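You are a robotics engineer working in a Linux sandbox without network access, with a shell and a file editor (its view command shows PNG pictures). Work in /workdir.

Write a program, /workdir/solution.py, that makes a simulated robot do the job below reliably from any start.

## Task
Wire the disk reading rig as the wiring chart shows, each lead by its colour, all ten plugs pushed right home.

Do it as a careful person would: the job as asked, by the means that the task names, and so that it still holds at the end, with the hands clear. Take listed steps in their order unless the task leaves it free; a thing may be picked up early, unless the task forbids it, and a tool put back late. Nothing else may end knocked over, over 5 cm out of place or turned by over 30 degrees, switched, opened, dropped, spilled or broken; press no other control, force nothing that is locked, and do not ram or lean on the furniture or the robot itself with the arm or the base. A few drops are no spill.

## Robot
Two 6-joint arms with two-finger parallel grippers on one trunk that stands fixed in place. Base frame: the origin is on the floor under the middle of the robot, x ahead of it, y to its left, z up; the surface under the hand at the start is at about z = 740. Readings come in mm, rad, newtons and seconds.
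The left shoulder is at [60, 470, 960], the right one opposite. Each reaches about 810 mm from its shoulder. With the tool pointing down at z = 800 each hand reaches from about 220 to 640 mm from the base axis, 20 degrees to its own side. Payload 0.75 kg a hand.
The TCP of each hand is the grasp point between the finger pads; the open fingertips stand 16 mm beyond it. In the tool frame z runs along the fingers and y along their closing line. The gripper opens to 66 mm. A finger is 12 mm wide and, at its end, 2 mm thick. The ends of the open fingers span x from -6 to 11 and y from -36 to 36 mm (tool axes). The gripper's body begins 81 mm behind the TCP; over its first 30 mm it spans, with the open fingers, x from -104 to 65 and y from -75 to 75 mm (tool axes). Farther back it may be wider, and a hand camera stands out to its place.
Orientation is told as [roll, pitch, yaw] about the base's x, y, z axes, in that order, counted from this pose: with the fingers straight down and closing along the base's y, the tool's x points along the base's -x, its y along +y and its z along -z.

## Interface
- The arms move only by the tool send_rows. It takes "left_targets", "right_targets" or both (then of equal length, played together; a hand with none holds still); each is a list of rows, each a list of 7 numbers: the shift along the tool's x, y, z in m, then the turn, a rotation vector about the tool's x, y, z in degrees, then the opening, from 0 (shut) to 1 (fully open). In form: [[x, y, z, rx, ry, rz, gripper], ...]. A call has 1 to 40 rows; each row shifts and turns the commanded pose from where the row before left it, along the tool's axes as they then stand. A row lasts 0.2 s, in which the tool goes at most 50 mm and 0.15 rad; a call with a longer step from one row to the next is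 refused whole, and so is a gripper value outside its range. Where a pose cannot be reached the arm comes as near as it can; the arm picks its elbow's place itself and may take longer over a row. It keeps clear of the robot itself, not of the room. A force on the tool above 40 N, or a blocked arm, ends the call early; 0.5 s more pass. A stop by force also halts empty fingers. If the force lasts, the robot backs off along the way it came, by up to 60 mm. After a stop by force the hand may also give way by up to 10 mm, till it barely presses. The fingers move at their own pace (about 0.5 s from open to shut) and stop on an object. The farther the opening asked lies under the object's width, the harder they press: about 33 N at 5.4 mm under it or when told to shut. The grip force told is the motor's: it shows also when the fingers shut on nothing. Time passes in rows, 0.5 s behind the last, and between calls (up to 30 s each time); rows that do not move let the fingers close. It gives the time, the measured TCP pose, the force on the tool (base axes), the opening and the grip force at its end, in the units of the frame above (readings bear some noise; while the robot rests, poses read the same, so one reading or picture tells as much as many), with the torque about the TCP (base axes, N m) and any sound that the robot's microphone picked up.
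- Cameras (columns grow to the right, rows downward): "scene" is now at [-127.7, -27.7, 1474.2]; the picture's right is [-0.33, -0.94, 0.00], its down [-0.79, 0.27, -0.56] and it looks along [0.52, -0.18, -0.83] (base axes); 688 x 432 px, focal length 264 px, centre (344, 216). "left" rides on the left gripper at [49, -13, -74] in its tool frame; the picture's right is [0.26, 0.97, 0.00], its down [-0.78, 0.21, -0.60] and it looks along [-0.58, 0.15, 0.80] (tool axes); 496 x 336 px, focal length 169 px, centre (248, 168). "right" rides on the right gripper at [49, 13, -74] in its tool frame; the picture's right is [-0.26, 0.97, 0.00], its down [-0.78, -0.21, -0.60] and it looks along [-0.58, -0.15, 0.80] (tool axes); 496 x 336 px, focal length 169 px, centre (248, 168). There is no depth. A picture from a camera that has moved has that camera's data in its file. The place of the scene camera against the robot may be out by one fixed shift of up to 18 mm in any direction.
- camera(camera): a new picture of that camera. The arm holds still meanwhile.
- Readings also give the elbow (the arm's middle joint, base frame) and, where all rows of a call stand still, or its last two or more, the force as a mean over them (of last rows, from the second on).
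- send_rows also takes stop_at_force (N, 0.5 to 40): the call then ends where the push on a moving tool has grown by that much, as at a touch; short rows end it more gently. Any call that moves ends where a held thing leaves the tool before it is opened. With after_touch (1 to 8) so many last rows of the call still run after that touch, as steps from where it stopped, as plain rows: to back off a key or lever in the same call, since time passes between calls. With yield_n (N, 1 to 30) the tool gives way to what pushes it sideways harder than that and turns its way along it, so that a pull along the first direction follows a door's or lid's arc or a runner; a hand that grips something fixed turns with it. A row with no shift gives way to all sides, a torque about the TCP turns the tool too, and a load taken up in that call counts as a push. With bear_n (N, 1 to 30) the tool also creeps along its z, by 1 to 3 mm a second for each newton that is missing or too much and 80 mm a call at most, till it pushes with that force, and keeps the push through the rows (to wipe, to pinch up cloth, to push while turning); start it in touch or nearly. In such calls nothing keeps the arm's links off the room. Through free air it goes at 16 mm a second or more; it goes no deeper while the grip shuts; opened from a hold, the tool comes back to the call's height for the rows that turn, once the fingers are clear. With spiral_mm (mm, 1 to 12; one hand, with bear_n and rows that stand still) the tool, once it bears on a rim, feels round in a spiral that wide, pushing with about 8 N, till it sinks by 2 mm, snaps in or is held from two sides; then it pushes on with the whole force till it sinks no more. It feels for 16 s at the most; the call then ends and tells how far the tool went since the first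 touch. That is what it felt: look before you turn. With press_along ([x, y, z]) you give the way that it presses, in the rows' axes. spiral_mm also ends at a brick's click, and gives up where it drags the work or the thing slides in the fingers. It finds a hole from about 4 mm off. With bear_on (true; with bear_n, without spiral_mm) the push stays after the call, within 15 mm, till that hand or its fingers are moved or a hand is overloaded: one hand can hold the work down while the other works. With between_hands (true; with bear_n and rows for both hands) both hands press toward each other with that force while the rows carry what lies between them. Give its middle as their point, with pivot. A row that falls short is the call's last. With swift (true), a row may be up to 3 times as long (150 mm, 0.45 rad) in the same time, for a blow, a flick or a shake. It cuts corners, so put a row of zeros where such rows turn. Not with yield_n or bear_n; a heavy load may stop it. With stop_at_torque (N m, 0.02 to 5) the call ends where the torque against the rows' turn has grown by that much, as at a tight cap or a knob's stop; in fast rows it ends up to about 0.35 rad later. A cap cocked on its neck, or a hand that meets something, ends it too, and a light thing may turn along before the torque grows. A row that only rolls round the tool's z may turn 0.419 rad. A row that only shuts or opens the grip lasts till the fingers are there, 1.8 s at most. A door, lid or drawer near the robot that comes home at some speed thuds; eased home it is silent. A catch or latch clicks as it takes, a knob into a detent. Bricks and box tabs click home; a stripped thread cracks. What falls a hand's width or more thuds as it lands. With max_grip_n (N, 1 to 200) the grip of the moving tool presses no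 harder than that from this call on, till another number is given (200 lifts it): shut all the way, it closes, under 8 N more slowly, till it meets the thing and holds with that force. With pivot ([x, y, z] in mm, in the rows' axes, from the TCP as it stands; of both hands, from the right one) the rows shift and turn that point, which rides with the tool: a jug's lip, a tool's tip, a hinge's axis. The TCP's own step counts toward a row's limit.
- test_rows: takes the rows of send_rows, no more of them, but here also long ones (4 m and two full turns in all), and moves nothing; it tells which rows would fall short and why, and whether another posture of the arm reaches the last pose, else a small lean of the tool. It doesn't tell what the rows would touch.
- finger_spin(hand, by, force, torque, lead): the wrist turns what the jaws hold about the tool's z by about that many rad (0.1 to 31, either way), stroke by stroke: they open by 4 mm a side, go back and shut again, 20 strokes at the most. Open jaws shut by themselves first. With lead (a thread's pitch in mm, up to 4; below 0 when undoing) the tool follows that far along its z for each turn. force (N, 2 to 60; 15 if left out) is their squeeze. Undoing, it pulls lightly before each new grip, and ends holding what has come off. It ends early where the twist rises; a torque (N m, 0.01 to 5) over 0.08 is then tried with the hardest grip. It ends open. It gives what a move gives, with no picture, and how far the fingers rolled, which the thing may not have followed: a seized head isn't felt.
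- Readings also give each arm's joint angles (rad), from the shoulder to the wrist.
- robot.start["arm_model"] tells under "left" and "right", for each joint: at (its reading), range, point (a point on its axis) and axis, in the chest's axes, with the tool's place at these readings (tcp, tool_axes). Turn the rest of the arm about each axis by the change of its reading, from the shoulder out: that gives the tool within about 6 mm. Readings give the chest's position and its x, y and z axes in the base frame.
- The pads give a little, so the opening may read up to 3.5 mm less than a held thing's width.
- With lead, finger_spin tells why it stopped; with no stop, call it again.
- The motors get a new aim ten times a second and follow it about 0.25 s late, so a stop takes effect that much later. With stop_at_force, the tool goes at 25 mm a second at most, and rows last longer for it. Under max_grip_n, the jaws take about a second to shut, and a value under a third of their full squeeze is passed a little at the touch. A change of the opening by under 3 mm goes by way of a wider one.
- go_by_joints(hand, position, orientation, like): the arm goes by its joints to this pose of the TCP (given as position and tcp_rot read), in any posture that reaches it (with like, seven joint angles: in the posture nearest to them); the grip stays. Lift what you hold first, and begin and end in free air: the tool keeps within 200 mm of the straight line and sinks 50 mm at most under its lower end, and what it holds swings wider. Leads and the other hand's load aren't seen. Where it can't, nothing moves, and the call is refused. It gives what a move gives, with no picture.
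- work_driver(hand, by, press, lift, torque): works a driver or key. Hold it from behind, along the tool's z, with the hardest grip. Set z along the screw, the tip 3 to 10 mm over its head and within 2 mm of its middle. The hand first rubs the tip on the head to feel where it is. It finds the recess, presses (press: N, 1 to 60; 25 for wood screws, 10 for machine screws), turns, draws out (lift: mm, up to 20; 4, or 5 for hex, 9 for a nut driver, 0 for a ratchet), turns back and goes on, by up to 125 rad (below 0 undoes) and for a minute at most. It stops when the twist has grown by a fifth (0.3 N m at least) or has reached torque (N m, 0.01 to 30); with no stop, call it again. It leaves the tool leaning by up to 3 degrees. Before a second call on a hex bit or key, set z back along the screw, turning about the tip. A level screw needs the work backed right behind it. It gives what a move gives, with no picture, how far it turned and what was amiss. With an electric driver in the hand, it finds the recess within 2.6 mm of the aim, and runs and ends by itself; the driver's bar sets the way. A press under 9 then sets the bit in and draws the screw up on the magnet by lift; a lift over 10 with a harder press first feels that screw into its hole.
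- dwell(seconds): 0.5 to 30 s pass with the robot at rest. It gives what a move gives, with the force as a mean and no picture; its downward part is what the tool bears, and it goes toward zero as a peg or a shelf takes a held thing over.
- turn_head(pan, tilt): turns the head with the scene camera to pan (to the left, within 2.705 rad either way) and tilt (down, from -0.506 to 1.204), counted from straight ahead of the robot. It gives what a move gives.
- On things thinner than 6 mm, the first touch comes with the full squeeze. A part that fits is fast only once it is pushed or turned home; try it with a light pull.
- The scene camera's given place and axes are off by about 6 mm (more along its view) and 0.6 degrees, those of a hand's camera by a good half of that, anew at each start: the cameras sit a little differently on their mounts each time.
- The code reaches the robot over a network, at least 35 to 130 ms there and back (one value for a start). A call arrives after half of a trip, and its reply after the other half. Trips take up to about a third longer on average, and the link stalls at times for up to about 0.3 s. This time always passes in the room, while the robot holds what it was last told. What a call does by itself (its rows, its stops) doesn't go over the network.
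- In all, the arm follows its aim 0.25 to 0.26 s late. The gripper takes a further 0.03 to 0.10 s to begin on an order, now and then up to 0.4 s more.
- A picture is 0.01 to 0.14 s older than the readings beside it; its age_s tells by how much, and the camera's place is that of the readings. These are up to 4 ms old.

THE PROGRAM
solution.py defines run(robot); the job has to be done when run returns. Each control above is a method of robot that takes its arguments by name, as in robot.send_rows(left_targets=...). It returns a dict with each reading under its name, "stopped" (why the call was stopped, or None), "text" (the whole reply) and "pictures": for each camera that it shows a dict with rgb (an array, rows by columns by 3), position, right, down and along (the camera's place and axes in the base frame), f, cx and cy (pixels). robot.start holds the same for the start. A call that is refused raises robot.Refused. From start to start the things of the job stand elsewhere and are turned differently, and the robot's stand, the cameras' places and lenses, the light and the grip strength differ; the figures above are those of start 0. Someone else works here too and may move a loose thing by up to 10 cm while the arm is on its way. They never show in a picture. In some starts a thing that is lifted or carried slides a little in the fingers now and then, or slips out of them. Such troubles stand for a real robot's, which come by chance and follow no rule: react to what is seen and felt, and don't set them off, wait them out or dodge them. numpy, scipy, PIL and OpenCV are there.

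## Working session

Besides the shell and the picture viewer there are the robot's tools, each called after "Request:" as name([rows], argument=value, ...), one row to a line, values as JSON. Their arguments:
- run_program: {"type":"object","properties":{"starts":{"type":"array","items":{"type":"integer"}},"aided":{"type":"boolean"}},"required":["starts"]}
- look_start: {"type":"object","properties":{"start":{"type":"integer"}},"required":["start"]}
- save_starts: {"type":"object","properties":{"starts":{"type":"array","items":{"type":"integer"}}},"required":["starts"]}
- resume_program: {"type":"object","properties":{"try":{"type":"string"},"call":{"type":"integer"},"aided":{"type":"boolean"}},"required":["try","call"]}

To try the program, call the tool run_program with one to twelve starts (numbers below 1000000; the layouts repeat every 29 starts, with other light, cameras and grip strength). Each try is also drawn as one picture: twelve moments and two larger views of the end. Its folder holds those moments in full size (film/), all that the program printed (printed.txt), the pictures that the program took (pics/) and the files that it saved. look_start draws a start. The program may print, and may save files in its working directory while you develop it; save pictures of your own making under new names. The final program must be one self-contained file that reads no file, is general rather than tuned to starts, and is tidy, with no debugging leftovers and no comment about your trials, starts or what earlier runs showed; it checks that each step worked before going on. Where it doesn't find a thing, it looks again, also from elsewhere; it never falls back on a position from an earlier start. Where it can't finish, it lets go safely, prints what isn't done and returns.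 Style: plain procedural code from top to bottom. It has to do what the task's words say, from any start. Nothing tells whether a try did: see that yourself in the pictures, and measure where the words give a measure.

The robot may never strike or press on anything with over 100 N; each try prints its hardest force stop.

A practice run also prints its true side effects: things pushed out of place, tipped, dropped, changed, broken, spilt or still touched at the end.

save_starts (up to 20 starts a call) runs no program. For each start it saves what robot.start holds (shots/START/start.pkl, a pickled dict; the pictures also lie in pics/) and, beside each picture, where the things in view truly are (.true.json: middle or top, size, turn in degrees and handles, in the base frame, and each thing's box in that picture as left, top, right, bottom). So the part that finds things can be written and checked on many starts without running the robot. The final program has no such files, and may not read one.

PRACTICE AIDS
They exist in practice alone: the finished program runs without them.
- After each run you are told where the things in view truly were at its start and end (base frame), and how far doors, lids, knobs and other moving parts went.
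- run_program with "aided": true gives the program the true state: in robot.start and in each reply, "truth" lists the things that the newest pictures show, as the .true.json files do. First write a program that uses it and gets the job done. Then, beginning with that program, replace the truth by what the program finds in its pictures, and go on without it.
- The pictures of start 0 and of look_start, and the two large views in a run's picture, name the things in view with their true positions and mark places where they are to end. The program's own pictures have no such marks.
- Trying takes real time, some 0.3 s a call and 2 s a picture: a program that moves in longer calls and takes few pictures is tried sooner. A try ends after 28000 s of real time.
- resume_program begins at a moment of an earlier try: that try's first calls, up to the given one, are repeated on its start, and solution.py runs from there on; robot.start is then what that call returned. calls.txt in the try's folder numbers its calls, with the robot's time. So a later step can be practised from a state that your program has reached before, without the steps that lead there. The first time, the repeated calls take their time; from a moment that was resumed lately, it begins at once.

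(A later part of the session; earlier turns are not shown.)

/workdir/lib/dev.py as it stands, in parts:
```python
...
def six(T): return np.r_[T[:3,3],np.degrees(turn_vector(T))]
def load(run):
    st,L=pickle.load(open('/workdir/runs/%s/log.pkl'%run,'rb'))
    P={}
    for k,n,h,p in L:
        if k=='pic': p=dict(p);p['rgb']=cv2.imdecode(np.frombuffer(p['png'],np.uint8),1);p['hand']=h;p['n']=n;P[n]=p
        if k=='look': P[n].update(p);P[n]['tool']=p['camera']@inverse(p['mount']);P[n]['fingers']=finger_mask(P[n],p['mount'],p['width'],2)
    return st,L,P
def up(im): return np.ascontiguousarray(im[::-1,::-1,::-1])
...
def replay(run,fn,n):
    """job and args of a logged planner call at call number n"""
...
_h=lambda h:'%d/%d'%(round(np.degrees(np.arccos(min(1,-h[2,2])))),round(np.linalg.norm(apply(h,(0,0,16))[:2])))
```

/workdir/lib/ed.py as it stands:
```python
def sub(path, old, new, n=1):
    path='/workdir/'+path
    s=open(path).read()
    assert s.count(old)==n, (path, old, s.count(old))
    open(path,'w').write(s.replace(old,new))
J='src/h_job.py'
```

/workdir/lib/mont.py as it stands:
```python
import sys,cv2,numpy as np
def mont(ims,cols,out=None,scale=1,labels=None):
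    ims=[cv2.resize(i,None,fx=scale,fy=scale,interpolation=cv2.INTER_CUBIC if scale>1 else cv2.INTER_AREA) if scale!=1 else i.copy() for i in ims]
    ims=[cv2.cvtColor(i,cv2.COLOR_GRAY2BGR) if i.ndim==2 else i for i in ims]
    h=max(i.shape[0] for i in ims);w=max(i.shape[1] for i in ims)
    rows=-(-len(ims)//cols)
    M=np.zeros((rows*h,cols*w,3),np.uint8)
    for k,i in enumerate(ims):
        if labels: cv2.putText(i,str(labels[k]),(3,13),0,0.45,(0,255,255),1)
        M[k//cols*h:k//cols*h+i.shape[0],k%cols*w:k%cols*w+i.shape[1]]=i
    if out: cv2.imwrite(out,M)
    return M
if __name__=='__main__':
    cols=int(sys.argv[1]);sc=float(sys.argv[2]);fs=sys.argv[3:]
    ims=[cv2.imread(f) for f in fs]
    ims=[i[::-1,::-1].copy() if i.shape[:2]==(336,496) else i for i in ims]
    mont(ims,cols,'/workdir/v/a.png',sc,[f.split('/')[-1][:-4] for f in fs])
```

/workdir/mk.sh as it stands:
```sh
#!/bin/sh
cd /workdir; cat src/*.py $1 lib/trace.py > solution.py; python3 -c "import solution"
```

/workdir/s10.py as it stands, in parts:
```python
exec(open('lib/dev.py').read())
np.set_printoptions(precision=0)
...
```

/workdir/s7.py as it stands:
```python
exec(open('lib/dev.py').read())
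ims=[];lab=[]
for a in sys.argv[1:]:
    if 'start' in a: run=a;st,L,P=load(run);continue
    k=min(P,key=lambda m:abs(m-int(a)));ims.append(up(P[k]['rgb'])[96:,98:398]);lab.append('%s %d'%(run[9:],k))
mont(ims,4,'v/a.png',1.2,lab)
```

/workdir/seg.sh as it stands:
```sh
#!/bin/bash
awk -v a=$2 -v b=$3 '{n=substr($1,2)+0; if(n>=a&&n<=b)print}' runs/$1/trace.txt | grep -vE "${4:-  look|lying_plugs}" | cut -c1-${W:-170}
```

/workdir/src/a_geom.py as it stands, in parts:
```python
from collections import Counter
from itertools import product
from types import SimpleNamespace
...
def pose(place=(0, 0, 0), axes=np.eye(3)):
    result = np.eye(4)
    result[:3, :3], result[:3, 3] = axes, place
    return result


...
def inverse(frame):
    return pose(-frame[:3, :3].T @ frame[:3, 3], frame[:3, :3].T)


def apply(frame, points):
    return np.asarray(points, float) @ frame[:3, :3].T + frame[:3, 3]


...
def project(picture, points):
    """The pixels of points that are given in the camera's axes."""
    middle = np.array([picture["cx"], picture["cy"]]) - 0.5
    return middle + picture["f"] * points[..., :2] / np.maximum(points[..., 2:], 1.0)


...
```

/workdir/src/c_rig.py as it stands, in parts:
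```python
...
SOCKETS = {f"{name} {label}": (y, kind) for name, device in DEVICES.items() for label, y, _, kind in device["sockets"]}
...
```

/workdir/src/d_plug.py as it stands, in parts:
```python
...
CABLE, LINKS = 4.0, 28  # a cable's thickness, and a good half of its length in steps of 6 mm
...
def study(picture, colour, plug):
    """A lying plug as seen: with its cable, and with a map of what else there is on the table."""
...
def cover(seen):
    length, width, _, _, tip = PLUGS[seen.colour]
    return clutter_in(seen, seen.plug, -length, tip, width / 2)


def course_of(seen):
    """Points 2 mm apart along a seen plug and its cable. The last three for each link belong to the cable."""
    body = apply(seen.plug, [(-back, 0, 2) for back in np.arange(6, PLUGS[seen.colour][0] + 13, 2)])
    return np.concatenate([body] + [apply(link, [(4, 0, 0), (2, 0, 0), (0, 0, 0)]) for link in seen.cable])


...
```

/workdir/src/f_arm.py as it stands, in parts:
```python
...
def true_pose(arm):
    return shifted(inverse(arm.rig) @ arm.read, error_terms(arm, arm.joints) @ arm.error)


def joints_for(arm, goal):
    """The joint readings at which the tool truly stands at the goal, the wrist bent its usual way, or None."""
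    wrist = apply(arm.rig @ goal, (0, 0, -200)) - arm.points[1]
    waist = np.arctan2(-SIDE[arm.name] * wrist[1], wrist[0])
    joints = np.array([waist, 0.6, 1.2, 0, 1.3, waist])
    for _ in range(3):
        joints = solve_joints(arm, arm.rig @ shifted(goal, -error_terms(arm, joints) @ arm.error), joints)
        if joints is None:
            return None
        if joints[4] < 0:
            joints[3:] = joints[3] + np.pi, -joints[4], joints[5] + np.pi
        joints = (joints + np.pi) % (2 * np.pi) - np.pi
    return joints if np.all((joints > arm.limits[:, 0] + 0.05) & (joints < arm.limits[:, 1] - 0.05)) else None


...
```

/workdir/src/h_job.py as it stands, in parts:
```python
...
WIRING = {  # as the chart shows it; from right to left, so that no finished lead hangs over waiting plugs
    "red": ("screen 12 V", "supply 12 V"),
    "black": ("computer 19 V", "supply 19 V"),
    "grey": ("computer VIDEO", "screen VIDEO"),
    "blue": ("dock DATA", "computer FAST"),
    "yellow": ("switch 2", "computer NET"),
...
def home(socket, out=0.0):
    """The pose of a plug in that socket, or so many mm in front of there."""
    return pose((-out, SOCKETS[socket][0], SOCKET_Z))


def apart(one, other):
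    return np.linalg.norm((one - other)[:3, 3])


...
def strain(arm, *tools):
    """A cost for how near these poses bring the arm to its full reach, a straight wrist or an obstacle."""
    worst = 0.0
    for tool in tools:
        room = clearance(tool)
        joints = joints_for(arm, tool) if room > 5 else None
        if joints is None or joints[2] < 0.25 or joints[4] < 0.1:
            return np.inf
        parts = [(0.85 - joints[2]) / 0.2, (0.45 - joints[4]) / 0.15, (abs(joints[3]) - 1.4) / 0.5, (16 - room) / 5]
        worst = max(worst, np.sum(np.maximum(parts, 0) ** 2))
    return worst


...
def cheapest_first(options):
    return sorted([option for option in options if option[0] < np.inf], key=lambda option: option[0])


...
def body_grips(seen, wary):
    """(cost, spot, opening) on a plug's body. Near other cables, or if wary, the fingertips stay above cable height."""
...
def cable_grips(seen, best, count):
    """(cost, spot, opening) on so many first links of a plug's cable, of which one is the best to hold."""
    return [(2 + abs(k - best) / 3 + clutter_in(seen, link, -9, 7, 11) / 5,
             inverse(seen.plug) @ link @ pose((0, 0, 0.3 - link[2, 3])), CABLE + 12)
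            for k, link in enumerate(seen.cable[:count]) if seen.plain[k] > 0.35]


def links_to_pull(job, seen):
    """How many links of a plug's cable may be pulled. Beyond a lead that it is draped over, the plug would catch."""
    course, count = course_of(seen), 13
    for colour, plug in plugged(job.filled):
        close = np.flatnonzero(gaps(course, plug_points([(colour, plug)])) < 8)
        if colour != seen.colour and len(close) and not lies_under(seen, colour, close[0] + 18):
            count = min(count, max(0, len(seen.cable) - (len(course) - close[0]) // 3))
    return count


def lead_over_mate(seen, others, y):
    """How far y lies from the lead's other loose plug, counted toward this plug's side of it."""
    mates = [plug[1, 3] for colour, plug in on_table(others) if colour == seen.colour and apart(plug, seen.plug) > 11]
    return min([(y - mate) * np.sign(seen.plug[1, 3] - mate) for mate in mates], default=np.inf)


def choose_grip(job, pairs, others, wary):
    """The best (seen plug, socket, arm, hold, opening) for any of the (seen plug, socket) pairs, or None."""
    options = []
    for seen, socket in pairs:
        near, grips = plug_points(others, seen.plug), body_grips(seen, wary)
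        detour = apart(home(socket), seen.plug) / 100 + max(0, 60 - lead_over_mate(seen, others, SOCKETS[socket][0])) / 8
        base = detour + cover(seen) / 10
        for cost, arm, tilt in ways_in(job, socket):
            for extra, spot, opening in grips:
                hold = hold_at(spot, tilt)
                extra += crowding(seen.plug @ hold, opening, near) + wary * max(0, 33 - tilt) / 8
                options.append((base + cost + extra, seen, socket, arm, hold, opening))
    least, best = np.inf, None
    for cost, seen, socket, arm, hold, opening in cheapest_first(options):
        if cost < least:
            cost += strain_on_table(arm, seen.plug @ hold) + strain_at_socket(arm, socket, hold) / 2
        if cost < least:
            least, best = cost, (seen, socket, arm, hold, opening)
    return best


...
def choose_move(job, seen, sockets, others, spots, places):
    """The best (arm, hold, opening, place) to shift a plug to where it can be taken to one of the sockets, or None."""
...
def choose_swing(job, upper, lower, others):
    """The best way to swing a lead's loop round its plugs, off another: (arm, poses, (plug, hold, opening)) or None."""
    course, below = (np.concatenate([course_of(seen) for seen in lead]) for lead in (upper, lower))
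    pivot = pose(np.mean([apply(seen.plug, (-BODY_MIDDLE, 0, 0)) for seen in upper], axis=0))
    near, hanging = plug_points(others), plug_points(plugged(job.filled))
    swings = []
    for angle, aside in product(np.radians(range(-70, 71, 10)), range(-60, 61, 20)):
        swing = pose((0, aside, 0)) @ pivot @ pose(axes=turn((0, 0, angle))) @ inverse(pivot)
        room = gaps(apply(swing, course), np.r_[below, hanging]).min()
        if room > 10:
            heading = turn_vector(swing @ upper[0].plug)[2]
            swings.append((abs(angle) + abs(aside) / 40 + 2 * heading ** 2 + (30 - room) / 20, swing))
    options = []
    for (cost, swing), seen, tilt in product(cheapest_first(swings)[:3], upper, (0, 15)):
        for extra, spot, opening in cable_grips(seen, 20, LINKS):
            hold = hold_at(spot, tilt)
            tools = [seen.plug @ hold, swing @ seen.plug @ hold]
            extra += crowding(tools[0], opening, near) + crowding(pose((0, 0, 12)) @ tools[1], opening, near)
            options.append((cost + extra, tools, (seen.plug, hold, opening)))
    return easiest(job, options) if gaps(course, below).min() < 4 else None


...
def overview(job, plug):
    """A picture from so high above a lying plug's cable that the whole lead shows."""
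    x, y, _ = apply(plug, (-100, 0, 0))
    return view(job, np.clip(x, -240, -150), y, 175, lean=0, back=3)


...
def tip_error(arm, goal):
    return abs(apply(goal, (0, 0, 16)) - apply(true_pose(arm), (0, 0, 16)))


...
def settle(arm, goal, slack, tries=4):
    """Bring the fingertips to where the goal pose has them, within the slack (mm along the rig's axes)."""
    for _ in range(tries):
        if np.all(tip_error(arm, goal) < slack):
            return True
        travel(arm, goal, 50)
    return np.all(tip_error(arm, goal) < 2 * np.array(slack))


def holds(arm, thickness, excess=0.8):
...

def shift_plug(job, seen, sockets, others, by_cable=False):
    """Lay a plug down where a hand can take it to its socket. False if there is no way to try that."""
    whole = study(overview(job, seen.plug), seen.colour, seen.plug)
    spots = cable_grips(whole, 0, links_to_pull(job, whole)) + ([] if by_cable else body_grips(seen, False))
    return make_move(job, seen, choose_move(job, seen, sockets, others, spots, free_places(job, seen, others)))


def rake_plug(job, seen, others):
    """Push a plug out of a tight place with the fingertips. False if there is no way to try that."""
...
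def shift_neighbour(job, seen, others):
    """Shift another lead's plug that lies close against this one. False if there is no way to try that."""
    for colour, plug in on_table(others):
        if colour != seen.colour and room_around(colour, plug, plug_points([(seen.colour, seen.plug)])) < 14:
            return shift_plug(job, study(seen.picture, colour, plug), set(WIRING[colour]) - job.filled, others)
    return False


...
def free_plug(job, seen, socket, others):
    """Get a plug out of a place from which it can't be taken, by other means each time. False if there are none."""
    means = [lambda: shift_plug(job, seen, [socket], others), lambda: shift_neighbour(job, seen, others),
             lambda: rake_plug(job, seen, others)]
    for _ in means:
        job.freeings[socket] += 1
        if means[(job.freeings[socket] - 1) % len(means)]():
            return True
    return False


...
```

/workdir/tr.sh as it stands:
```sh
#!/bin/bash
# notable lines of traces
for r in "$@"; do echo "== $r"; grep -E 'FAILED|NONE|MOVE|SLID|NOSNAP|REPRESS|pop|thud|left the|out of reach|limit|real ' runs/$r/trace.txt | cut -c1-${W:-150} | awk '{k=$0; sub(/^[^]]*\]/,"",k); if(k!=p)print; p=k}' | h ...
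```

```bash
cd /workdir; N=40 W=135 ./tr.sh $(ls runs | grep ^019)
```

```text
== 019_start14
[76 107s] choose_move grey MOVE [-58.5 -2.1 28.3] NONE
[76 107s] choose_move black MOVE [ -78.3 -133.2 -37.3] R tilt 20 back 15 [-160. -193.2 0. ]
[92 140s] untwist MOVE True
[106 162s] choose_move grey MOVE [-60.1 -3. 29.4] R tilt 40 back 15 [ -70. -123. 20.]
[123 194s] untwist MOVE True
[256 379s] choose_swing yellow MOVE swing ([-145. 241.2 25. ], [-122.8 190.3 17.6]) L ([-237.7 216.6 -0.8], [-230.2 267. -20.8])
[266 390s]   REPLY stopped in row 1 (left hand): the force on the tool passed its limit at 40 N (the readings are from after the stop)
[266 390s] grip yellow FAILED width 7.60 (0.54, 0.97) q [2.3 0. 0.5]
[279 407s] choose_swing yellow MOVE swing ([-144.7 241.9 24.3], [-122.4 191. 17.3]) L ([-237.6 217.3 4.2], [-230.1 267.7 -15.8])
[289 419s]   REPLY stopped in row 1 (left hand): the force on the tool passed its limit at 40 N (the readings are from after the stop)
[422 598s] real 962 cpu 103
== 019_start15
[70 99s] choose_move grey MOVE [-78.5 -7. 24. ] NONE
[70 99s] choose_move black MOVE [ -46. -110.2 -8. ] R tilt 20 back 15 [ -70. -170.2 -8. ]
[82 122s] untwist MOVE True
[89 131s] choose_move grey MOVE [-78.8 -12.5 18.5] R tilt 20 back 15 [ -70. -117.5 18.5]
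[101 154s] untwist MOVE True
[120 178s] plug_in computer 19 V FAILED
[198 289s] plug_in computer VIDEO FAILED
[269 392s] choose_move yellow MOVE [-86.1 211.8 10.7] NONE
[269 392s] choose_move blue MOVE [-58.7 119.1 -3.7] L tilt 20 back 15 [-70. 59.1 0. ]
[281 415s] untwist MOVE True
[290 426s] choose_move yellow MOVE [-86.3 211.7 12.3] L tilt 20 back 15 [-70. 121.7 12.3]
[302 446s] untwist MOVE True
[381 559s] choose_move yellow MOVE [-66.8 120.5 -42.7] L tilt 10 back 91 [-70. 195.5 -42.7]
[446 651s] real 1099 cpu 114
== 019_start30
[122 169s] choose_swing blue MOVE swing ([-41.9 146.6 8.4], [-34.3 94.9 8. ]) NONE
[164 224s] check_hold [-3.4 -0.3 0.5 -0.1 -0.3 -0.1] SLID [8.7 9. 6.9 8.9 7.2 9.1]
[313 413s] real 713 cpu 66
== 019_start31
[68 103s] choose_move grey MOVE [-78.5 -60.1 7.7] NONE
[68 103s] choose_move black MOVE [ -78.9 -156.4 3.8] R tilt 20 back 15 [ -70. -246.4 0. ]
[80 127s] untwist MOVE True
[89 139s] choose_move grey MOVE [-77.3 -60.2 19.4] R tilt 10 back 15 [ -70. -135.2 19.4]
[101 160s] untwist MOVE True
[197 296s] check_hold [-3.5 -0.2 0.1 -0. -0.7 -0. ] SLID [9. 9.1 7.7 9.1 7.3 9.3]
[328 485s] real 825 cpu 78
== 019_start34
[198 274s] choose_move yellow MOVE [-45.9 192.8 22.7] L tilt 20 back 15 [-90. 192.8 0. ]
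[307 417s] real 755 cpu 67
== 019_start35
[287 421s] real 701 cpu 61
== 019_start38
[118 166s] choose_grip NONE
[120 171s] choose_move grey MOVE [-41.2 25. -20.6] L tilt 20 back 15 [-90. -35. -20.6]
[149 217s] travel FAILED R [-104.6 -29.7 20.5 -8.2 -23.2 -39.3] None
[149 217s] reach FAILED R [-104.6 -29.7 20.5 -8.2 -23.2 -39.3] [ 0.1 0.2 18.7] [0.2 1.2 2.2] 42.80
[149 217s] grip grey FAILED width 42.80 (1.00, 0.93) q [ 0.7 -0.4 1.4]
[169 250s] travel FAILED R [-107.5 -27.1 23.2 -7.9 -23.3 -38.8] None
[169 250s] reach FAILED R [-107.5 -27.1 23.2 -7.9 -23.3 -38.8] [ 2.8 3.5 21.6] [0.1 0.3 1.9] 36.70
[169 250s] grip grey FAILED width 36.70 (1.00, 0.98) q [ 0.6 -0.4 1.4]
[181 270s] choose_move grey MOVE [-86.5 -40.2 -36.2] L tilt 20 back 51 [-110. -55.2 -20. ]
[388 547s] real 867 cpu 97
== 019_start42
[22 34s] choose_move black MOVE [ -33. -186.2 -5.5] R tilt 20 back 15 [ -70. -171.2 -5.5]
[96 146s] push supply 12 V from [9.6 0.5 0.6] to [-0.6 0.5 0.4] [-15.2 -5.9 9.3] 11.00 R NOSNAP
[100 151s] press_home REPRESS supply 12 V True
[337 482s] real 808 cpu 69
== 019_start43
[71 106s] choose_move grey MOVE [-57. -1.3 28.3] NONE
[71 106s] choose_move black MOVE [ -78.2 -132.5 -36.9] R tilt 20 back 15 [-160. -192.5 0. ]
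[86 139s] untwist MOVE True
[100 160s] choose_move grey MOVE [-61.2 -2.9 29.6] R tilt 30 back 15 [ -70. -122.9 29.6]
[116 191s] untwist MOVE True
[132 213s] travel FAILED R [-68.8 -72.1 17.7 -3.3 -35.8 -7. ] None
[132 213s] settle FAILED [-1.1 -0.1 2.4] -> [-1.1 -0.1 2.4]
[132 213s] grip black FAILED width 25.90 (1.00, 0.92) q [ 0.8 -0.6 1. ]
[243 386s] push screen VIDEO from [-1.2 -0.1 0.2] to [-7.1 9.6 5.6] [-7.3 -1. -0.2] 19.90 R NOSNAP
[268 422s] choose_swing yellow MOVE swing ([-144.7 241.6 26. ], [-121.9 191. 18.3]) L ([-236.8 216.5 3.1], [-229.4 266.8 -16.9])
[405 614s] real 975 cpu 93
== 019_start44
[67 94s] choose_move grey MOVE [-78.4 -12.4 18.4] NONE
[67 94s] choose_move black MOVE [ -46.1 -110.2 -8. ] R tilt 20 back 15 [ -70. -170.2 -8. ]
[79 117s] untwist MOVE True
[86 126s] choose_move grey MOVE [-79.2 -12.5 18.9] R tilt 20 back 15 [ -70. -132.5 0. ]
[98 149s] untwist MOVE True
[167 245s] choose_swing blue MOVE swing ([-56.5 171.3 -3.2], [-59. 119.3 -4.2]) NONE
[231 334s] choose_move yellow MOVE [-86.8 211.2 12.4] NONE
[231 334s] choose_move blue MOVE [-58.9 119.5 -3.8] L tilt 20 back 15 [-70. 59.5 0. ]
[244 355s] untwist MOVE True
[255 368s] choose_move yellow MOVE [-86.9 211.1 13.5] L tilt 20 back 15 [-70. 121.1 13.5]
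[266 388s] untwist MOVE True
[355 506s] choose_move yellow MOVE [-66. 116.6 -44. ] L tilt 10 back 96 [-90. 86.6 -44. ]
[421 595s] real 988 cpu 103
== 019_start65
[20 29s] choose_swing black MOVE swing ([ -82.1 -140.5 6.5], [ -79.2 -192.8 4.2]) R ([-230.2 -218.3 -15.9], [-237.3 -144.2 -45.9])
[88 126s] choose_move grey MOVE [-69.4 -39.9 30.5] R tilt 20 back 15 [-90. -24.9 30.5]
[130 188s] choose_move black MOVE [ -89.1 -195.9 -78.8] R tilt 10 back 49 [ -70. -165.9 -78.8]
[153 223s] grip black FAILED width 15.60 (1.00, 0.54) q [ 1.2 -0.4 1.2]
[169 246s] grip black FAILED width 15.60 (1.00, 0.45) q [ 1.2 -0.5 1.2]
[176 257s] choose_move black MOVE [ -67.8 -174.9 -72.9] R tilt 10 back 49 [ -90. -159.9 -20. ]
[200 295s] grip black FAILED width 15.20 (1.00, 0.45) q [ 1.3 -0.3 1.3]
[214 316s] grip black FAILED width 15.20 (1.00, 0.40) q [ 1.3 -0.4 1.3]
[221 328s] choose_move black MOVE [-121.5 -195.3 -91.7] R tilt 20 back 49 [-135. -165.3 -45. ]
[253 382s] check_hold [-2.1 -0.1 2.3 -0.2 -2.6 0.1] SLID [5.8 6.3 6.4 6.5 6.4 6.9]
[325 483s] choose_move yellow MOVE [-90.7 168.2 1.9] NONE
[325 483s] choose_move blue MOVE [-69.7 75.7 -7.9] L tilt 20 back 15 [-70. 15.7 0. ]
[337 504s] untwist MOVE True
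[348 517s] choose_move yellow MOVE [-90.7 167.6 9.5] L tilt 20 back 15 [-90. 77.6 0. ]
[360 538s] untwist MOVE True
[392 580s] choose_move yellow MOVE [-89.4 77.2 -8.7] L tilt 20 back 15 [-90. 107.2 -8.7]
[463 681s] choose_move yellow MOVE [-90.6 106.8 -53.6] L tilt 10 back 79 [-90. 196.8 -45. ]
[532 771s] real 1164 cpu 142
== 019_start76
[62 86s] grip red FAILED width 12.50 (1.00, 0.80) q [1.7 0.5 0.4]
[129 193s] choose_grip NONE
[131 196s] choose_move black MOVE [ -22.3 -246.7 -74.7] NONE
[131 196s] choose_rake black MOVE rake [ -22.3 -246.7 -74.7] NONE
[143 218s] choose_swing blue MOVE swing ([-69.7 119.5 16.5], [-62.7 67. 16.8]) L ([-227.3 71.9 59.5], [-216.1 187.5 29.5])
[162 246s] choose_grip NONE
[164 251s] choose_move grey MOVE [-69. -37.7 -23.7] L tilt 30 back 15 [ -70. -157.7 -23.7]
[176 274s] reach FAILED L [ -90.6 -148.7 18.7 -6.2 -29.6 -23.1] [3.9 3.2 9.3] [ 2.5 -4.2 11.2] 19.80
[177 276s]   REPLY left hand out of reach, approached as far as the arm can: row 1 (row 1: the arm is stretched; short by 0.0 mm and 0.
[365 520s] choose_grip NONE
[367 524s] choose_move black MOVE [ -22.3 -246.5 -74.7] NONE
[367 524s] choose_rake black MOVE rake [ -22.3 -246.5 -74.7] NONE
[404 565s] choose_grip NONE
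[406 568s] choose_move black MOVE [ -22.4 -246.5 -74.9] NONE
[406 568s] choose_rake black MOVE rake [ -22.4 -246.5 -74.9] NONE
[443 608s] choose_grip NONE
[445 612s] choose_move black MOVE [ -22.4 -246.5 -74.9] NONE
[445 612s] choose_rake black MOVE rake [ -22.4 -246.5 -74.9] NONE
[482 656s] real 1065 cpu 125
```

```bash
cd /workdir && W=150 ./seg.sh 019_start76 16 131 'look|lying_plugs|settle|check_hold|REPLY|in_socket|grip [a-z]+ \[|UNLOC|push' | head -30; python3 s7.py 019_start76 18 22 48 62 70 98 104 110 118 129 131 367
```

```text
[22 29s] survey red 2 (([-168.3 -146.3 11.5], pic22, cover 0, 8), ([-158.1 -197.6 11.4], pic22, cover 0, 28)) 
[24 32s] choose_grip red R tilt 21 back 15 open 19 lift 2.0 [-158.1 -197.6 11.4] supply 12 V
[42 56s] plug_in supply 12 V OK
[53 67s] survey red 1 (([-171.9 -139.1 74.3], pic53, cover 0, 28)) 
[53 67s] choose_grip red R tilt 24 back 15 open 25 lift 4.7 [-171.9 -139.1 74.3] screen 12 V
[62 86s] grip red FAILED width 12.50 (1.00, 0.80) q [1.7 0.5 0.4]
[73 99s] survey red 1 (([-174.4 -135.8 81.1], pic73, cover 0, 28)) 
[73 99s] choose_grip red R tilt 33 back 15 open 19 lift 4.7 [-174.4 -135.8 81.1] screen 12 V
[91 138s] plug_in screen 12 V OK
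[100 147s] survey black 2 (([-95.9 -73.7 57.5], pic98, cover 0, 28), ([ -4.8 -260.4 -67.2], pic100, cover 12, 3)) 
[102 152s] choose_grip black R tilt 39 back 21 open 25 lift 2.0 [-95.9 -73.7 57.5] computer 19 V
[120 183s] plug_in computer 19 V OK
[129 193s] survey black 1 (([ -22.3 -246.7 -74.7], pic129, cover 0, 27)) 
[129 193s] choose_grip NONE
[131 196s] links_to_pull 0 28
[131 196s] choose_move black MOVE [ -22.3 -246.7 -74.7] NONE
[131 196s] choose_rake black MOVE rake [ -22.3 -246.7 -74.7] NONE
```

View /workdir/v/a.png

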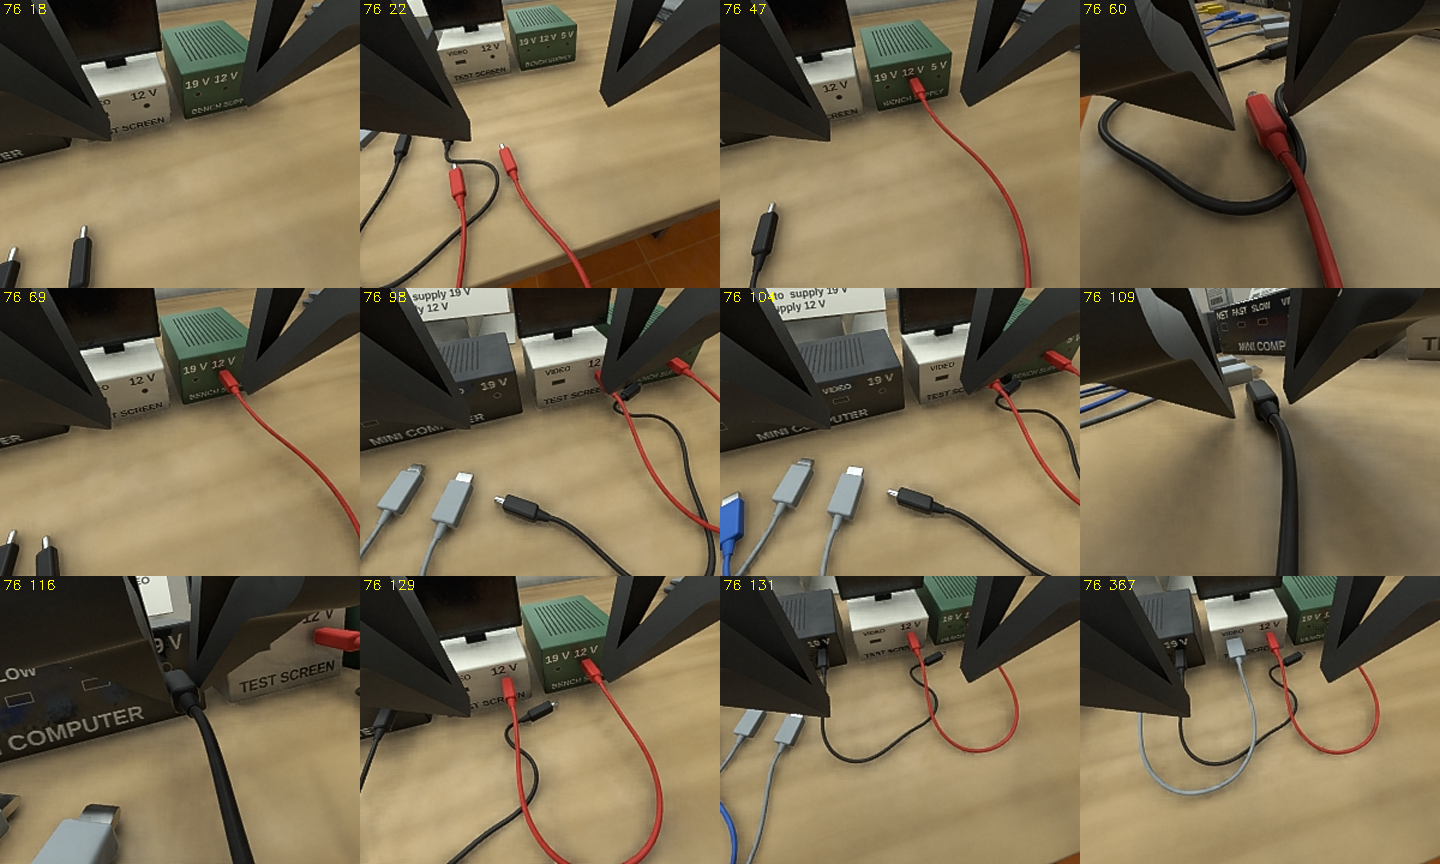

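```bash
cd /workdir && grep -E "computer 19 V" runs/019_start76/trace.txt | cut -c1-120 | tail -12; W=150 ./seg.sh 019_start76 73 95 'look|lying_plugs|REPLY|in_socket|UNLOC' ; cat > s6.py <<'E'
exec(open('lib/dev.py').read())
np.set_printoptions(precision=0)
run,n='019_start76',131
job,(seen,socks,others,spots,places),P=replay(run,'choose_move',n)
whole=study(P[n],seen.colour,seen.plug);print(whole.plain*10)
for k in (13,28):
    t=time.time();r=choose_move(job,seen,socks,others,cable_grips(whole,0,k),places);print('  move',r and (r[0].name,_h(r[1]),six(r[3])),'%.1fs'%(time.time()-t))
ims=[]
for k in (22,24,53,80,82,129,131):
    k=min(P,key=lambda m:abs(m-k));p=P[k];im=cv2.resize(p['rgb'],None,fx=2,fy=2,interpolation=cv2.INTER_CUBIC)
    if k>100:
        s=study(p,seen.colour,seen.plug)
        for u in project(p,apply(inverse(p['camera']),course_of(s)[::3])): cv2.circle(im,tuple(map(int,(u+.5)*2)),1,(255,0,255),-1)
    ims.append(up(im)[240:,300:680])
mont(ims,4,'v/a.png',1)
E
python3 s6.py
```

```text
[102 152s] choose_grip black R tilt 39 back 21 open 25 lift 2.0 [-95.9 -73.7 57.5] computer 19 V
[104 158s] in_socket computer 19 V empty (1.00, 0.00)
[120 183s] push computer 19 V from [-1.5 -1. -0.7] to [ 2.8 0.1 -1.2] [-4. -2.8 4.9] 10.80 R 
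[120 183s] plug_in computer 19 V OK
[123 187s] in_socket computer 19 V [ 0.6 -0.3 0. 0.1 0.1 -0.5] (1.00, 0.84)
[343 498s] in_socket computer 19 V [ 0.1 -0.1 0. -0.2 -0.1 -0.1] (1.00, 0.85)
[382 542s] in_socket computer 19 V [ 0. 0.2 0. -0.1 -0. 0.4] (1.00, 0.79)
[421 586s] in_socket computer 19 V [ 0.1 -0.1 0. -0.2 -0.2 -0.1] (1.00, 0.81)
[460 630s] in_socket computer 19 V [-0.9 -0. 0. -0.2 -0.1 0. ] (1.00, 0.84)
[73 99s] survey red 1 (([-174.4 -135.8 81.1], pic73, cover 0, 28)) 
[73 99s] choose_grip red R tilt 33 back 15 open 19 lift 4.7 [-174.4 -135.8 81.1] screen 12 V
[81 115s] settle  [-0.7 -1.3 2. ] -> [-0.3 1.1 -0.4]
[82 117s] grip red [-1. 0. 0.5 0. -0.2 0. ] width 10.80 (1.00, 0.79) q [1.8 1.1 0.4]
[87 126s] check_hold [-2.3 0. -1.3 -0.1 0.3 -0.2]  [6.1 6.2 4.5 6.3 2.5 6. ]
[91 138s] push screen 12 V from [-2.2 -1.8 -1.3] to [-1.9 0.1 -0.4] [-3.9 -2.1 4.2] 10.80 R 
[91 138s] plug_in screen 12 V OK
[8. 7. 5. 8. 8. 8. 6. 1. 7. 8. 9. 8. 9. 8. 4. 3. 8. 8. 8. 9. 9. 9. 8. 8. 9. 9. 9. 9.]
  move None 0.5s
  move ('right', '20/111', array([-160., -247.,    6.,    0.,    0.,  -75.])) 6.6s
```

View /workdir/v/a.png

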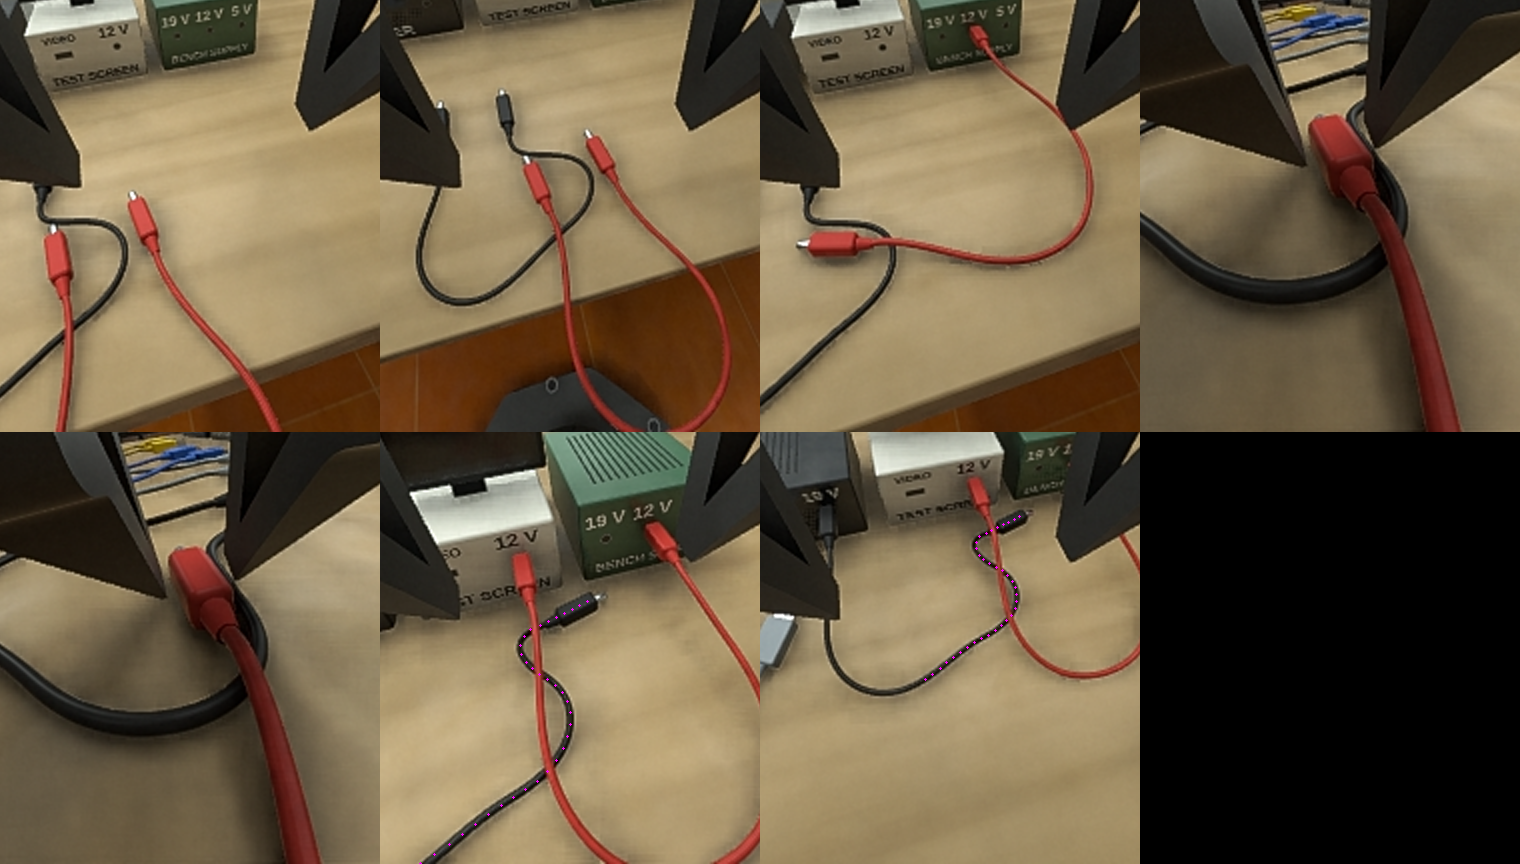

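```bash
cd /workdir && W=170 ./seg.sh 019_start14 256 295 'lying_plugs' | head -30;  W=170 ./seg.sh 019_start15 108 121 'lying_plugs'; W=170 ./seg.sh 019_start15 190 199 'lying_plugs'; python3 s7.py 019_start14 254 261 264 284 019_start65 18 25 28 88 130 151 176 253; python3 -c "
import pickle;s=pickle.load(open('shots/0/start.pkl','rb'));print(s['arm_model']['right']['range'])"
```

```text
[256 379s]   look L [-110.8 218.5 138.9 0. -15.6 0.1] jump [ 0.6 0.2 -0.7 0.2 0.2 0.1]
[256 379s] survey yellow 2 (([-145. 241.2 25. ], pic254, cover 0, 6), ([-122.8 190.3 17.6], pic254, cover 0, 8)) 
[256 379s] choose_swing yellow MOVE swing ([-145. 241.2 25. ], [-122.8 190.3 17.6]) L ([-237.7 216.6 -0.8], [-230.2 267. -20.8])
[259 384s]   look L [-232.9 216.3 39.8 -0.4 -0.1 -1.3] jump [-1.5 0.1 0.2 -0.3 -0.1 -0.5]
[259 384s] cable_aside -1.00
[261 385s]   look L [-236.1 215.8 18.8 -0.1 0.1 -1.3] jump [ 0.2 0.1 -0.2 -0. -0. -0.1]
[261 385s] cable_aside 0.00
[262 387s]   FORCE L [ 0.7 0.7 22.2]
[263 388s]   FORCE L [ 1.2 2.7 22.2]
[264 389s]   FORCE L [ 1.2 1.7 21.4]
[265 390s]   FORCE L [ 0.1 1.2 21.5]
[265 390s] settle  [1.7 0.2 2.5] -> [1.8 0.1 2.4]
[266 390s]   REPLY stopped in row 1 (left hand): the force on the tool passed its limit at 40 N (the readings are from after the stop)
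[266 390s] grip yellow FAILED width 7.60 (0.54, 0.97) q [2.3 0. 0.5]
[271 397s]   look L [-107. 135.9 137.1 0.5 -16.1 0.2] jump [ 0.2 -0. -0.5 0.1 -0.2 0.4]
[273 399s]   look L [-107.2 107.4 137.4 0. -15.7 0.1] jump [ 0. 0.1 0.4 0. -0.1 0.1]
[273 399s] survey blue 2 (([-50.4 161.7 5.8], pic271, cover 0, 10), ([-44.1 109.8 6.2], pic273, cover 0, 9)) 
[275 403s]   look L [-149.7 151.2 173.5 -0. 0.3 -0.3] jump [ 0.1 -0. 0.1 0.1 0. -0. ]
[275 403s] lies_under blue yellow () pic275
[277 405s]   look L [-171.9 217.8 142.1 -0.3 -16.2 -0.3] jump [ 0.3 0.5 0.6 -0.2 0.2 -0.2]
[279 407s]   look L [-176.5 188.2 140.7 0.1 -16.1 0.1] jump [ 0.2 0.5 0.3 -0.1 -0. -0.1]
[279 407s] survey yellow 2 (([-144.7 241.9 24.3], pic279, cover 0, 6), ([-122.4 191. 17.3], pic279, cover 0, 8)) 
[279 407s] choose_swing yellow MOVE swing ([-144.7 241.9 24.3], [-122.4 191. 17.3]) L ([-237.6 217.3 4.2], [-230.1 267.7 -15.8])
[282 412s]   look L [-232.5 218.6 40.7 -0.2 0. 3.6] jump [-1.2 -0.1 -0.5 0.1 0.1 -0.3]
[282 412s] cable_aside 0.50
[284 414s]   look L [-237.1 218. 18.8 -0. -0.2 4.2] jump [ 0.2 -0.2 -0.3 -0. 0. 0. ]
[284 414s] cable_aside 0.50
[286 416s]   FORCE L [-3.1 2.7 16.7]
[287 417s]   FORCE L [-4.3 3.1 19. ]
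[288 418s]   FORCE L [-4.4 3.1 18.4]
[108 164s]   look R [-105.2 -82.5 139.1 0.1 -15.7 0.1] jump [ 0.2 -0.3 0.1 0.2 0. 0.1]
[108 164s] in_socket computer 19 V empty (1.00, 0.00)
[111 167s]   look R [-62.1 -58.2 43.9 1.2 -24. 4.5] jump [ 0.2 0.4 -0.1 -0. 0.1 -0.1]
[113 169s]   look R [-60.4 -57.8 20.5 0.4 -24.1 4.3] jump [-0.2 0.2 -0.4 0.1 0.2 -0. ]
[114 170s] settle  [-0.1 1. 1.9] -> [ 0.8 -0.1 -0.4]
[115 172s] grip black [-0.7 0. 0.3 0. 0.3 0. ] width 10.70 (1.00, 0.87) q [ 1.4 -0.6 0.7]
[120 178s]   look R [-45.3 -82.2 52. -0.1 -24.6 -0.1] jump [ 0.1 0. 0. -0.1 -0.3 -0. ]
[120 178s] check_hold [ -0.9 -0.2 2.3 -0.1 -14.4 -0.3]  [6.8 8.4 6.5 8.8 6.1 7.9]
[120 178s] plug_in computer 19 V FAILED
[191 279s]   look R [-111.7 26.9 21.5 6. -19.7 37.2] jump [-0.2 -0.1 -0.1 0.2 -0.1 0. ]
[192 280s] settle  [4.1 1.1 2.8] -> [-0.7 -0.2 -0.7]
[193 282s] grip grey [ 0.6 0. 0.8 0. -0.1 0. ] width 19.90 (1.00, 0.79) q [ 1.3 -0.2 0.7]
[198 289s]   look R [-44.6 -36.9 49.5 -0.6 -20.1 -0.2] jump [ 0.5 0.2 -0.3 -0.3 0.4 0.1]
[198 289s] check_hold [ -0.9 0. 1.8 -0.4 -13. -0.1]  [4.4 6.9 4.9 7. 5. 7.1]
[198 289s] plug_in computer VIDEO FAILED
[[-3.05433, 3.05433], [-1.81514, 1.22173], [0.0, 0.0], [0.03491, 3.10669], [-3.05433, 3.05433], [-1.8326, 2.19911], [-3.05433, 3.05433]]
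```

View /workdir/v/a.png

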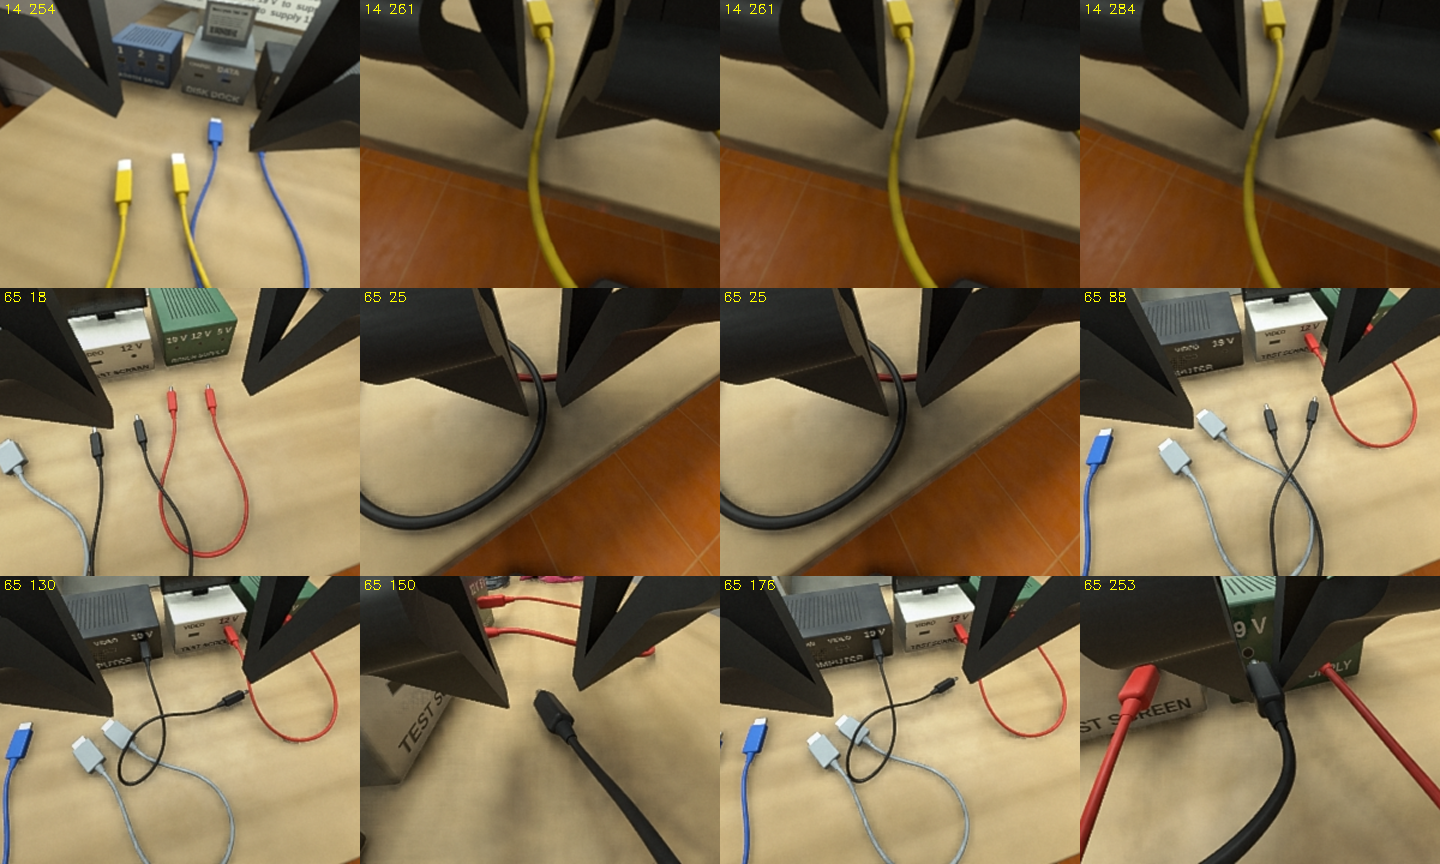

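```bash
cd /workdir && cat > e.py <<'E'
exec(open('lib/ed.py').read())
sub(J,"course, count = course_of(seen), 13","course, count = course_of(seen), LINKS")
sub(J,'''def shift_plug(job, seen, sockets, others, by_cable=False):
    """Lay a plug down where a hand can take it to its socket. False if there is no way to try that."""
    whole = study(overview(job, seen.plug), seen.colour, seen.plug)
    spots = cable_grips(whole, 0, links_to_pull(job, whole)) + ([] if by_cable else body_grips(seen, False))
''','''def shift_plug(job, seen, sockets, others, by_cable=False, any_link=False):
    """Lay a plug down where a hand can take it to its socket. False if there is no way to try that."""
    whole = study(overview(job, seen.plug), seen.colour, seen.plug)
    spots = cable_grips(whole, 0, LINKS if any_link else links_to_pull(job, whole))
    spots += [] if by_cable else body_grips(seen, False)
''')
sub(J,'''    means = [lambda: shift_plug(job, seen, [socket], others), lambda: shift_neighbour(job, seen, others),
             lambda: rake_plug(job, seen, others)]
''','''    means = [partial(shift_plug, sockets=[socket]), shift_neighbour, rake_plug,
             partial(shift_plug, sockets=[socket], by_cable=True, any_link=True)]
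''')
sub(J,'''% len(means)]():''','''% len(means)](job, seen, others=others):''')
sub('src/a_geom.py','from itertools','from functools import partial\nfrom itertools')
sub(J,'''    for _ in range(tries):
        if np.all(tip_error(arm, goal) < slack):
            return True
''','''    for _ in range(tries):
        over = (true_pose(arm) - goal)[2, 3]
        if arm.force[2] > 14 and over < 3.5 and apply(goal, (0, 0, 16))[2] < 4:  # they are on the table already
            goal = pose((0, 0, over + 0.5)) @ goal
        elif np.all(tip_error(arm, goal) < slack):
            return True
''')
sub(J,'''    for (cost, swing), seen, tilt in product(cheapest_first(swings)[:3], upper, (0, 15)):
''','''    for (cost, swing), tilt in product(cheapest_first(swings)[:3], (0, 15)):
        seen = upper[int((apply(swing, course) - course)[-1, 1] < 0)]  # held by the trailing strand, it would flip over
''')
sub('src/f_arm.py','arm.limits[:, 0] + 0.05) & (joints < arm.limits[:, 1] - 0.05','arm.limits[:, 0] + 0.02) & (joints < arm.limits[:, 1] - 0.02')
sub(J,'''        if joints is None or joints[2] < 0.25 or joints[4] < 0.1:
            return np.inf
        parts = [(0.85 - joints[2]) / 0.2, (0.45 - joints[4]) / 0.15, (abs(joints[3]) - 1.4) / 0.5, (16 - room) / 5]
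''','''        margin = 0 if joints is None else abs(arm.limits.T - joints).min()
        if margin < 0.05 or joints[2] < 0.25 or joints[4] < 0.1:
            return np.inf
        parts = [(0.85 - joints[2]) / 0.2, (0.45 - joints[4]) / 0.15, (abs(joints[3]) - 1.4) / 0.5, (16 - room) / 5,
                 (0.15 - margin) / 0.05]
''')
sub(J,'''its full reach, a straight wrist or an obstacle''','''its limits, a straight wrist or an obstacle''')
sub(J,'''def choose_grip(job, pairs, others, wary):
    """The best (seen plug, socket, arm, hold, opening) for any of the (seen plug, socket) pairs, or None."""
''','''def in_finished_loop(job, plug):
    return any(job.filled >= {left, right} and SOCKETS[left][0] > plug[1, 3] > SOCKETS[right][0]
               for left, right in WIRING.values())


def choose_grip(job, pairs, others, wary):
    """The best (seen plug, socket, arm, hold, opening) for any of the (seen plug, socket) pairs, or None.

    A plug in a finished lead's loop goes first, since its mate would drag it against that lead.
    """
''')
sub(J,'''        detour = apart(home(socket), seen.plug) / 100 + max(0, 60 - lead_over_mate(seen, others, SOCKETS[socket][0])) / 8
        base = detour + cover(seen) / 10
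''','''        base = apart(home(socket), seen.plug) / 100 + max(0, 60 - lead_over_mate(seen, others, SOCKETS[socket][0])) / 8
        base += cover(seen) / 10 - 4 * in_finished_loop(job, seen.plug)
''')
E
python3 e.py && ./mk.sh && grep -h "FORCE" runs/01[89]_start*/trace.txt | awk '{print $NF}' | tr -d ']' | sort -n | awk '{a[NR]=$1} END{print NR; for(i=1;i<=NR;i+=int(NR/25)+1) printf "%s ",a[i]}'; grep -h -B1 "settle" runs/01[689]_start*/trace.txt | grep -A1 FORCE | cut -c1-120 | head -30
```

```text
39
-2.5 -1.2   6.3 11.1 12.8 13.7 14.1 14.6 15.4 15.5 17.8 18.4 20.9 21.5 22.2 22.3 28.9 29.5 [255 374s]   FORCE L [ 2. 2.3 15. ]
[256 375s] settle  [1.7 0.6 3.5] -> [1.6 0. 1.8]
--
[402 602s]   FORCE L [ 2.3 2.4 20.9]
[402 602s] settle  [ 1.4 -0.2 2.2] -> [ 1.6 -0.4 2.1]
--
[253 406s]   FORCE R [-1.5 1.2 13.9]
[253 406s] settle  [-0.5 1.1 1.9] -> [-0.9 0.6 0.4]
--
[248 381s]   FORCE L [ 0. 5.3 29.4]
[248 381s] settle  [1.5 1. 2. ] -> [1.5 0.8 1.9]
--
[80 117s]   FORCE L [ 0.9 3.3 14.6]
[80 117s] settle  [1.8 2.4 1.9] -> [2. 2.1 1.9]
--
[265 390s]   FORCE L [ 0.1 1.2 21.5]
[265 390s] settle  [1.7 0.2 2.5] -> [1.8 0.1 2.4]
--
[288 418s]   FORCE L [-4.4 3.1 18.4]
[288 418s] settle  [ 0.6 -0.3 2.5] -> [ 0.6 -0.1 2.3]
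--
[390 573s]   FORCE L [-1. 1.5 15.5]
[390 573s] settle  [0.2 0.5 1.7] -> [0.3 0.3 1.7]
```

```bash
cd /workdir && cat > e.py <<'E'
exec(open('lib/ed.py').read())
sub(J,'''        seen = upper[int((apply(swing, course) - course)[-1, 1] < 0)]  # held by the trailing strand, it would flip over
''','''        to_left = (apply(swing, course) - course)[:, 1].mean() > 0
        seen = upper[0 if to_left else 1]  # held by its trailing strand, the loop would flip over
''')
E
python3 e.py && ./mk.sh
```

```text
(no output)
```

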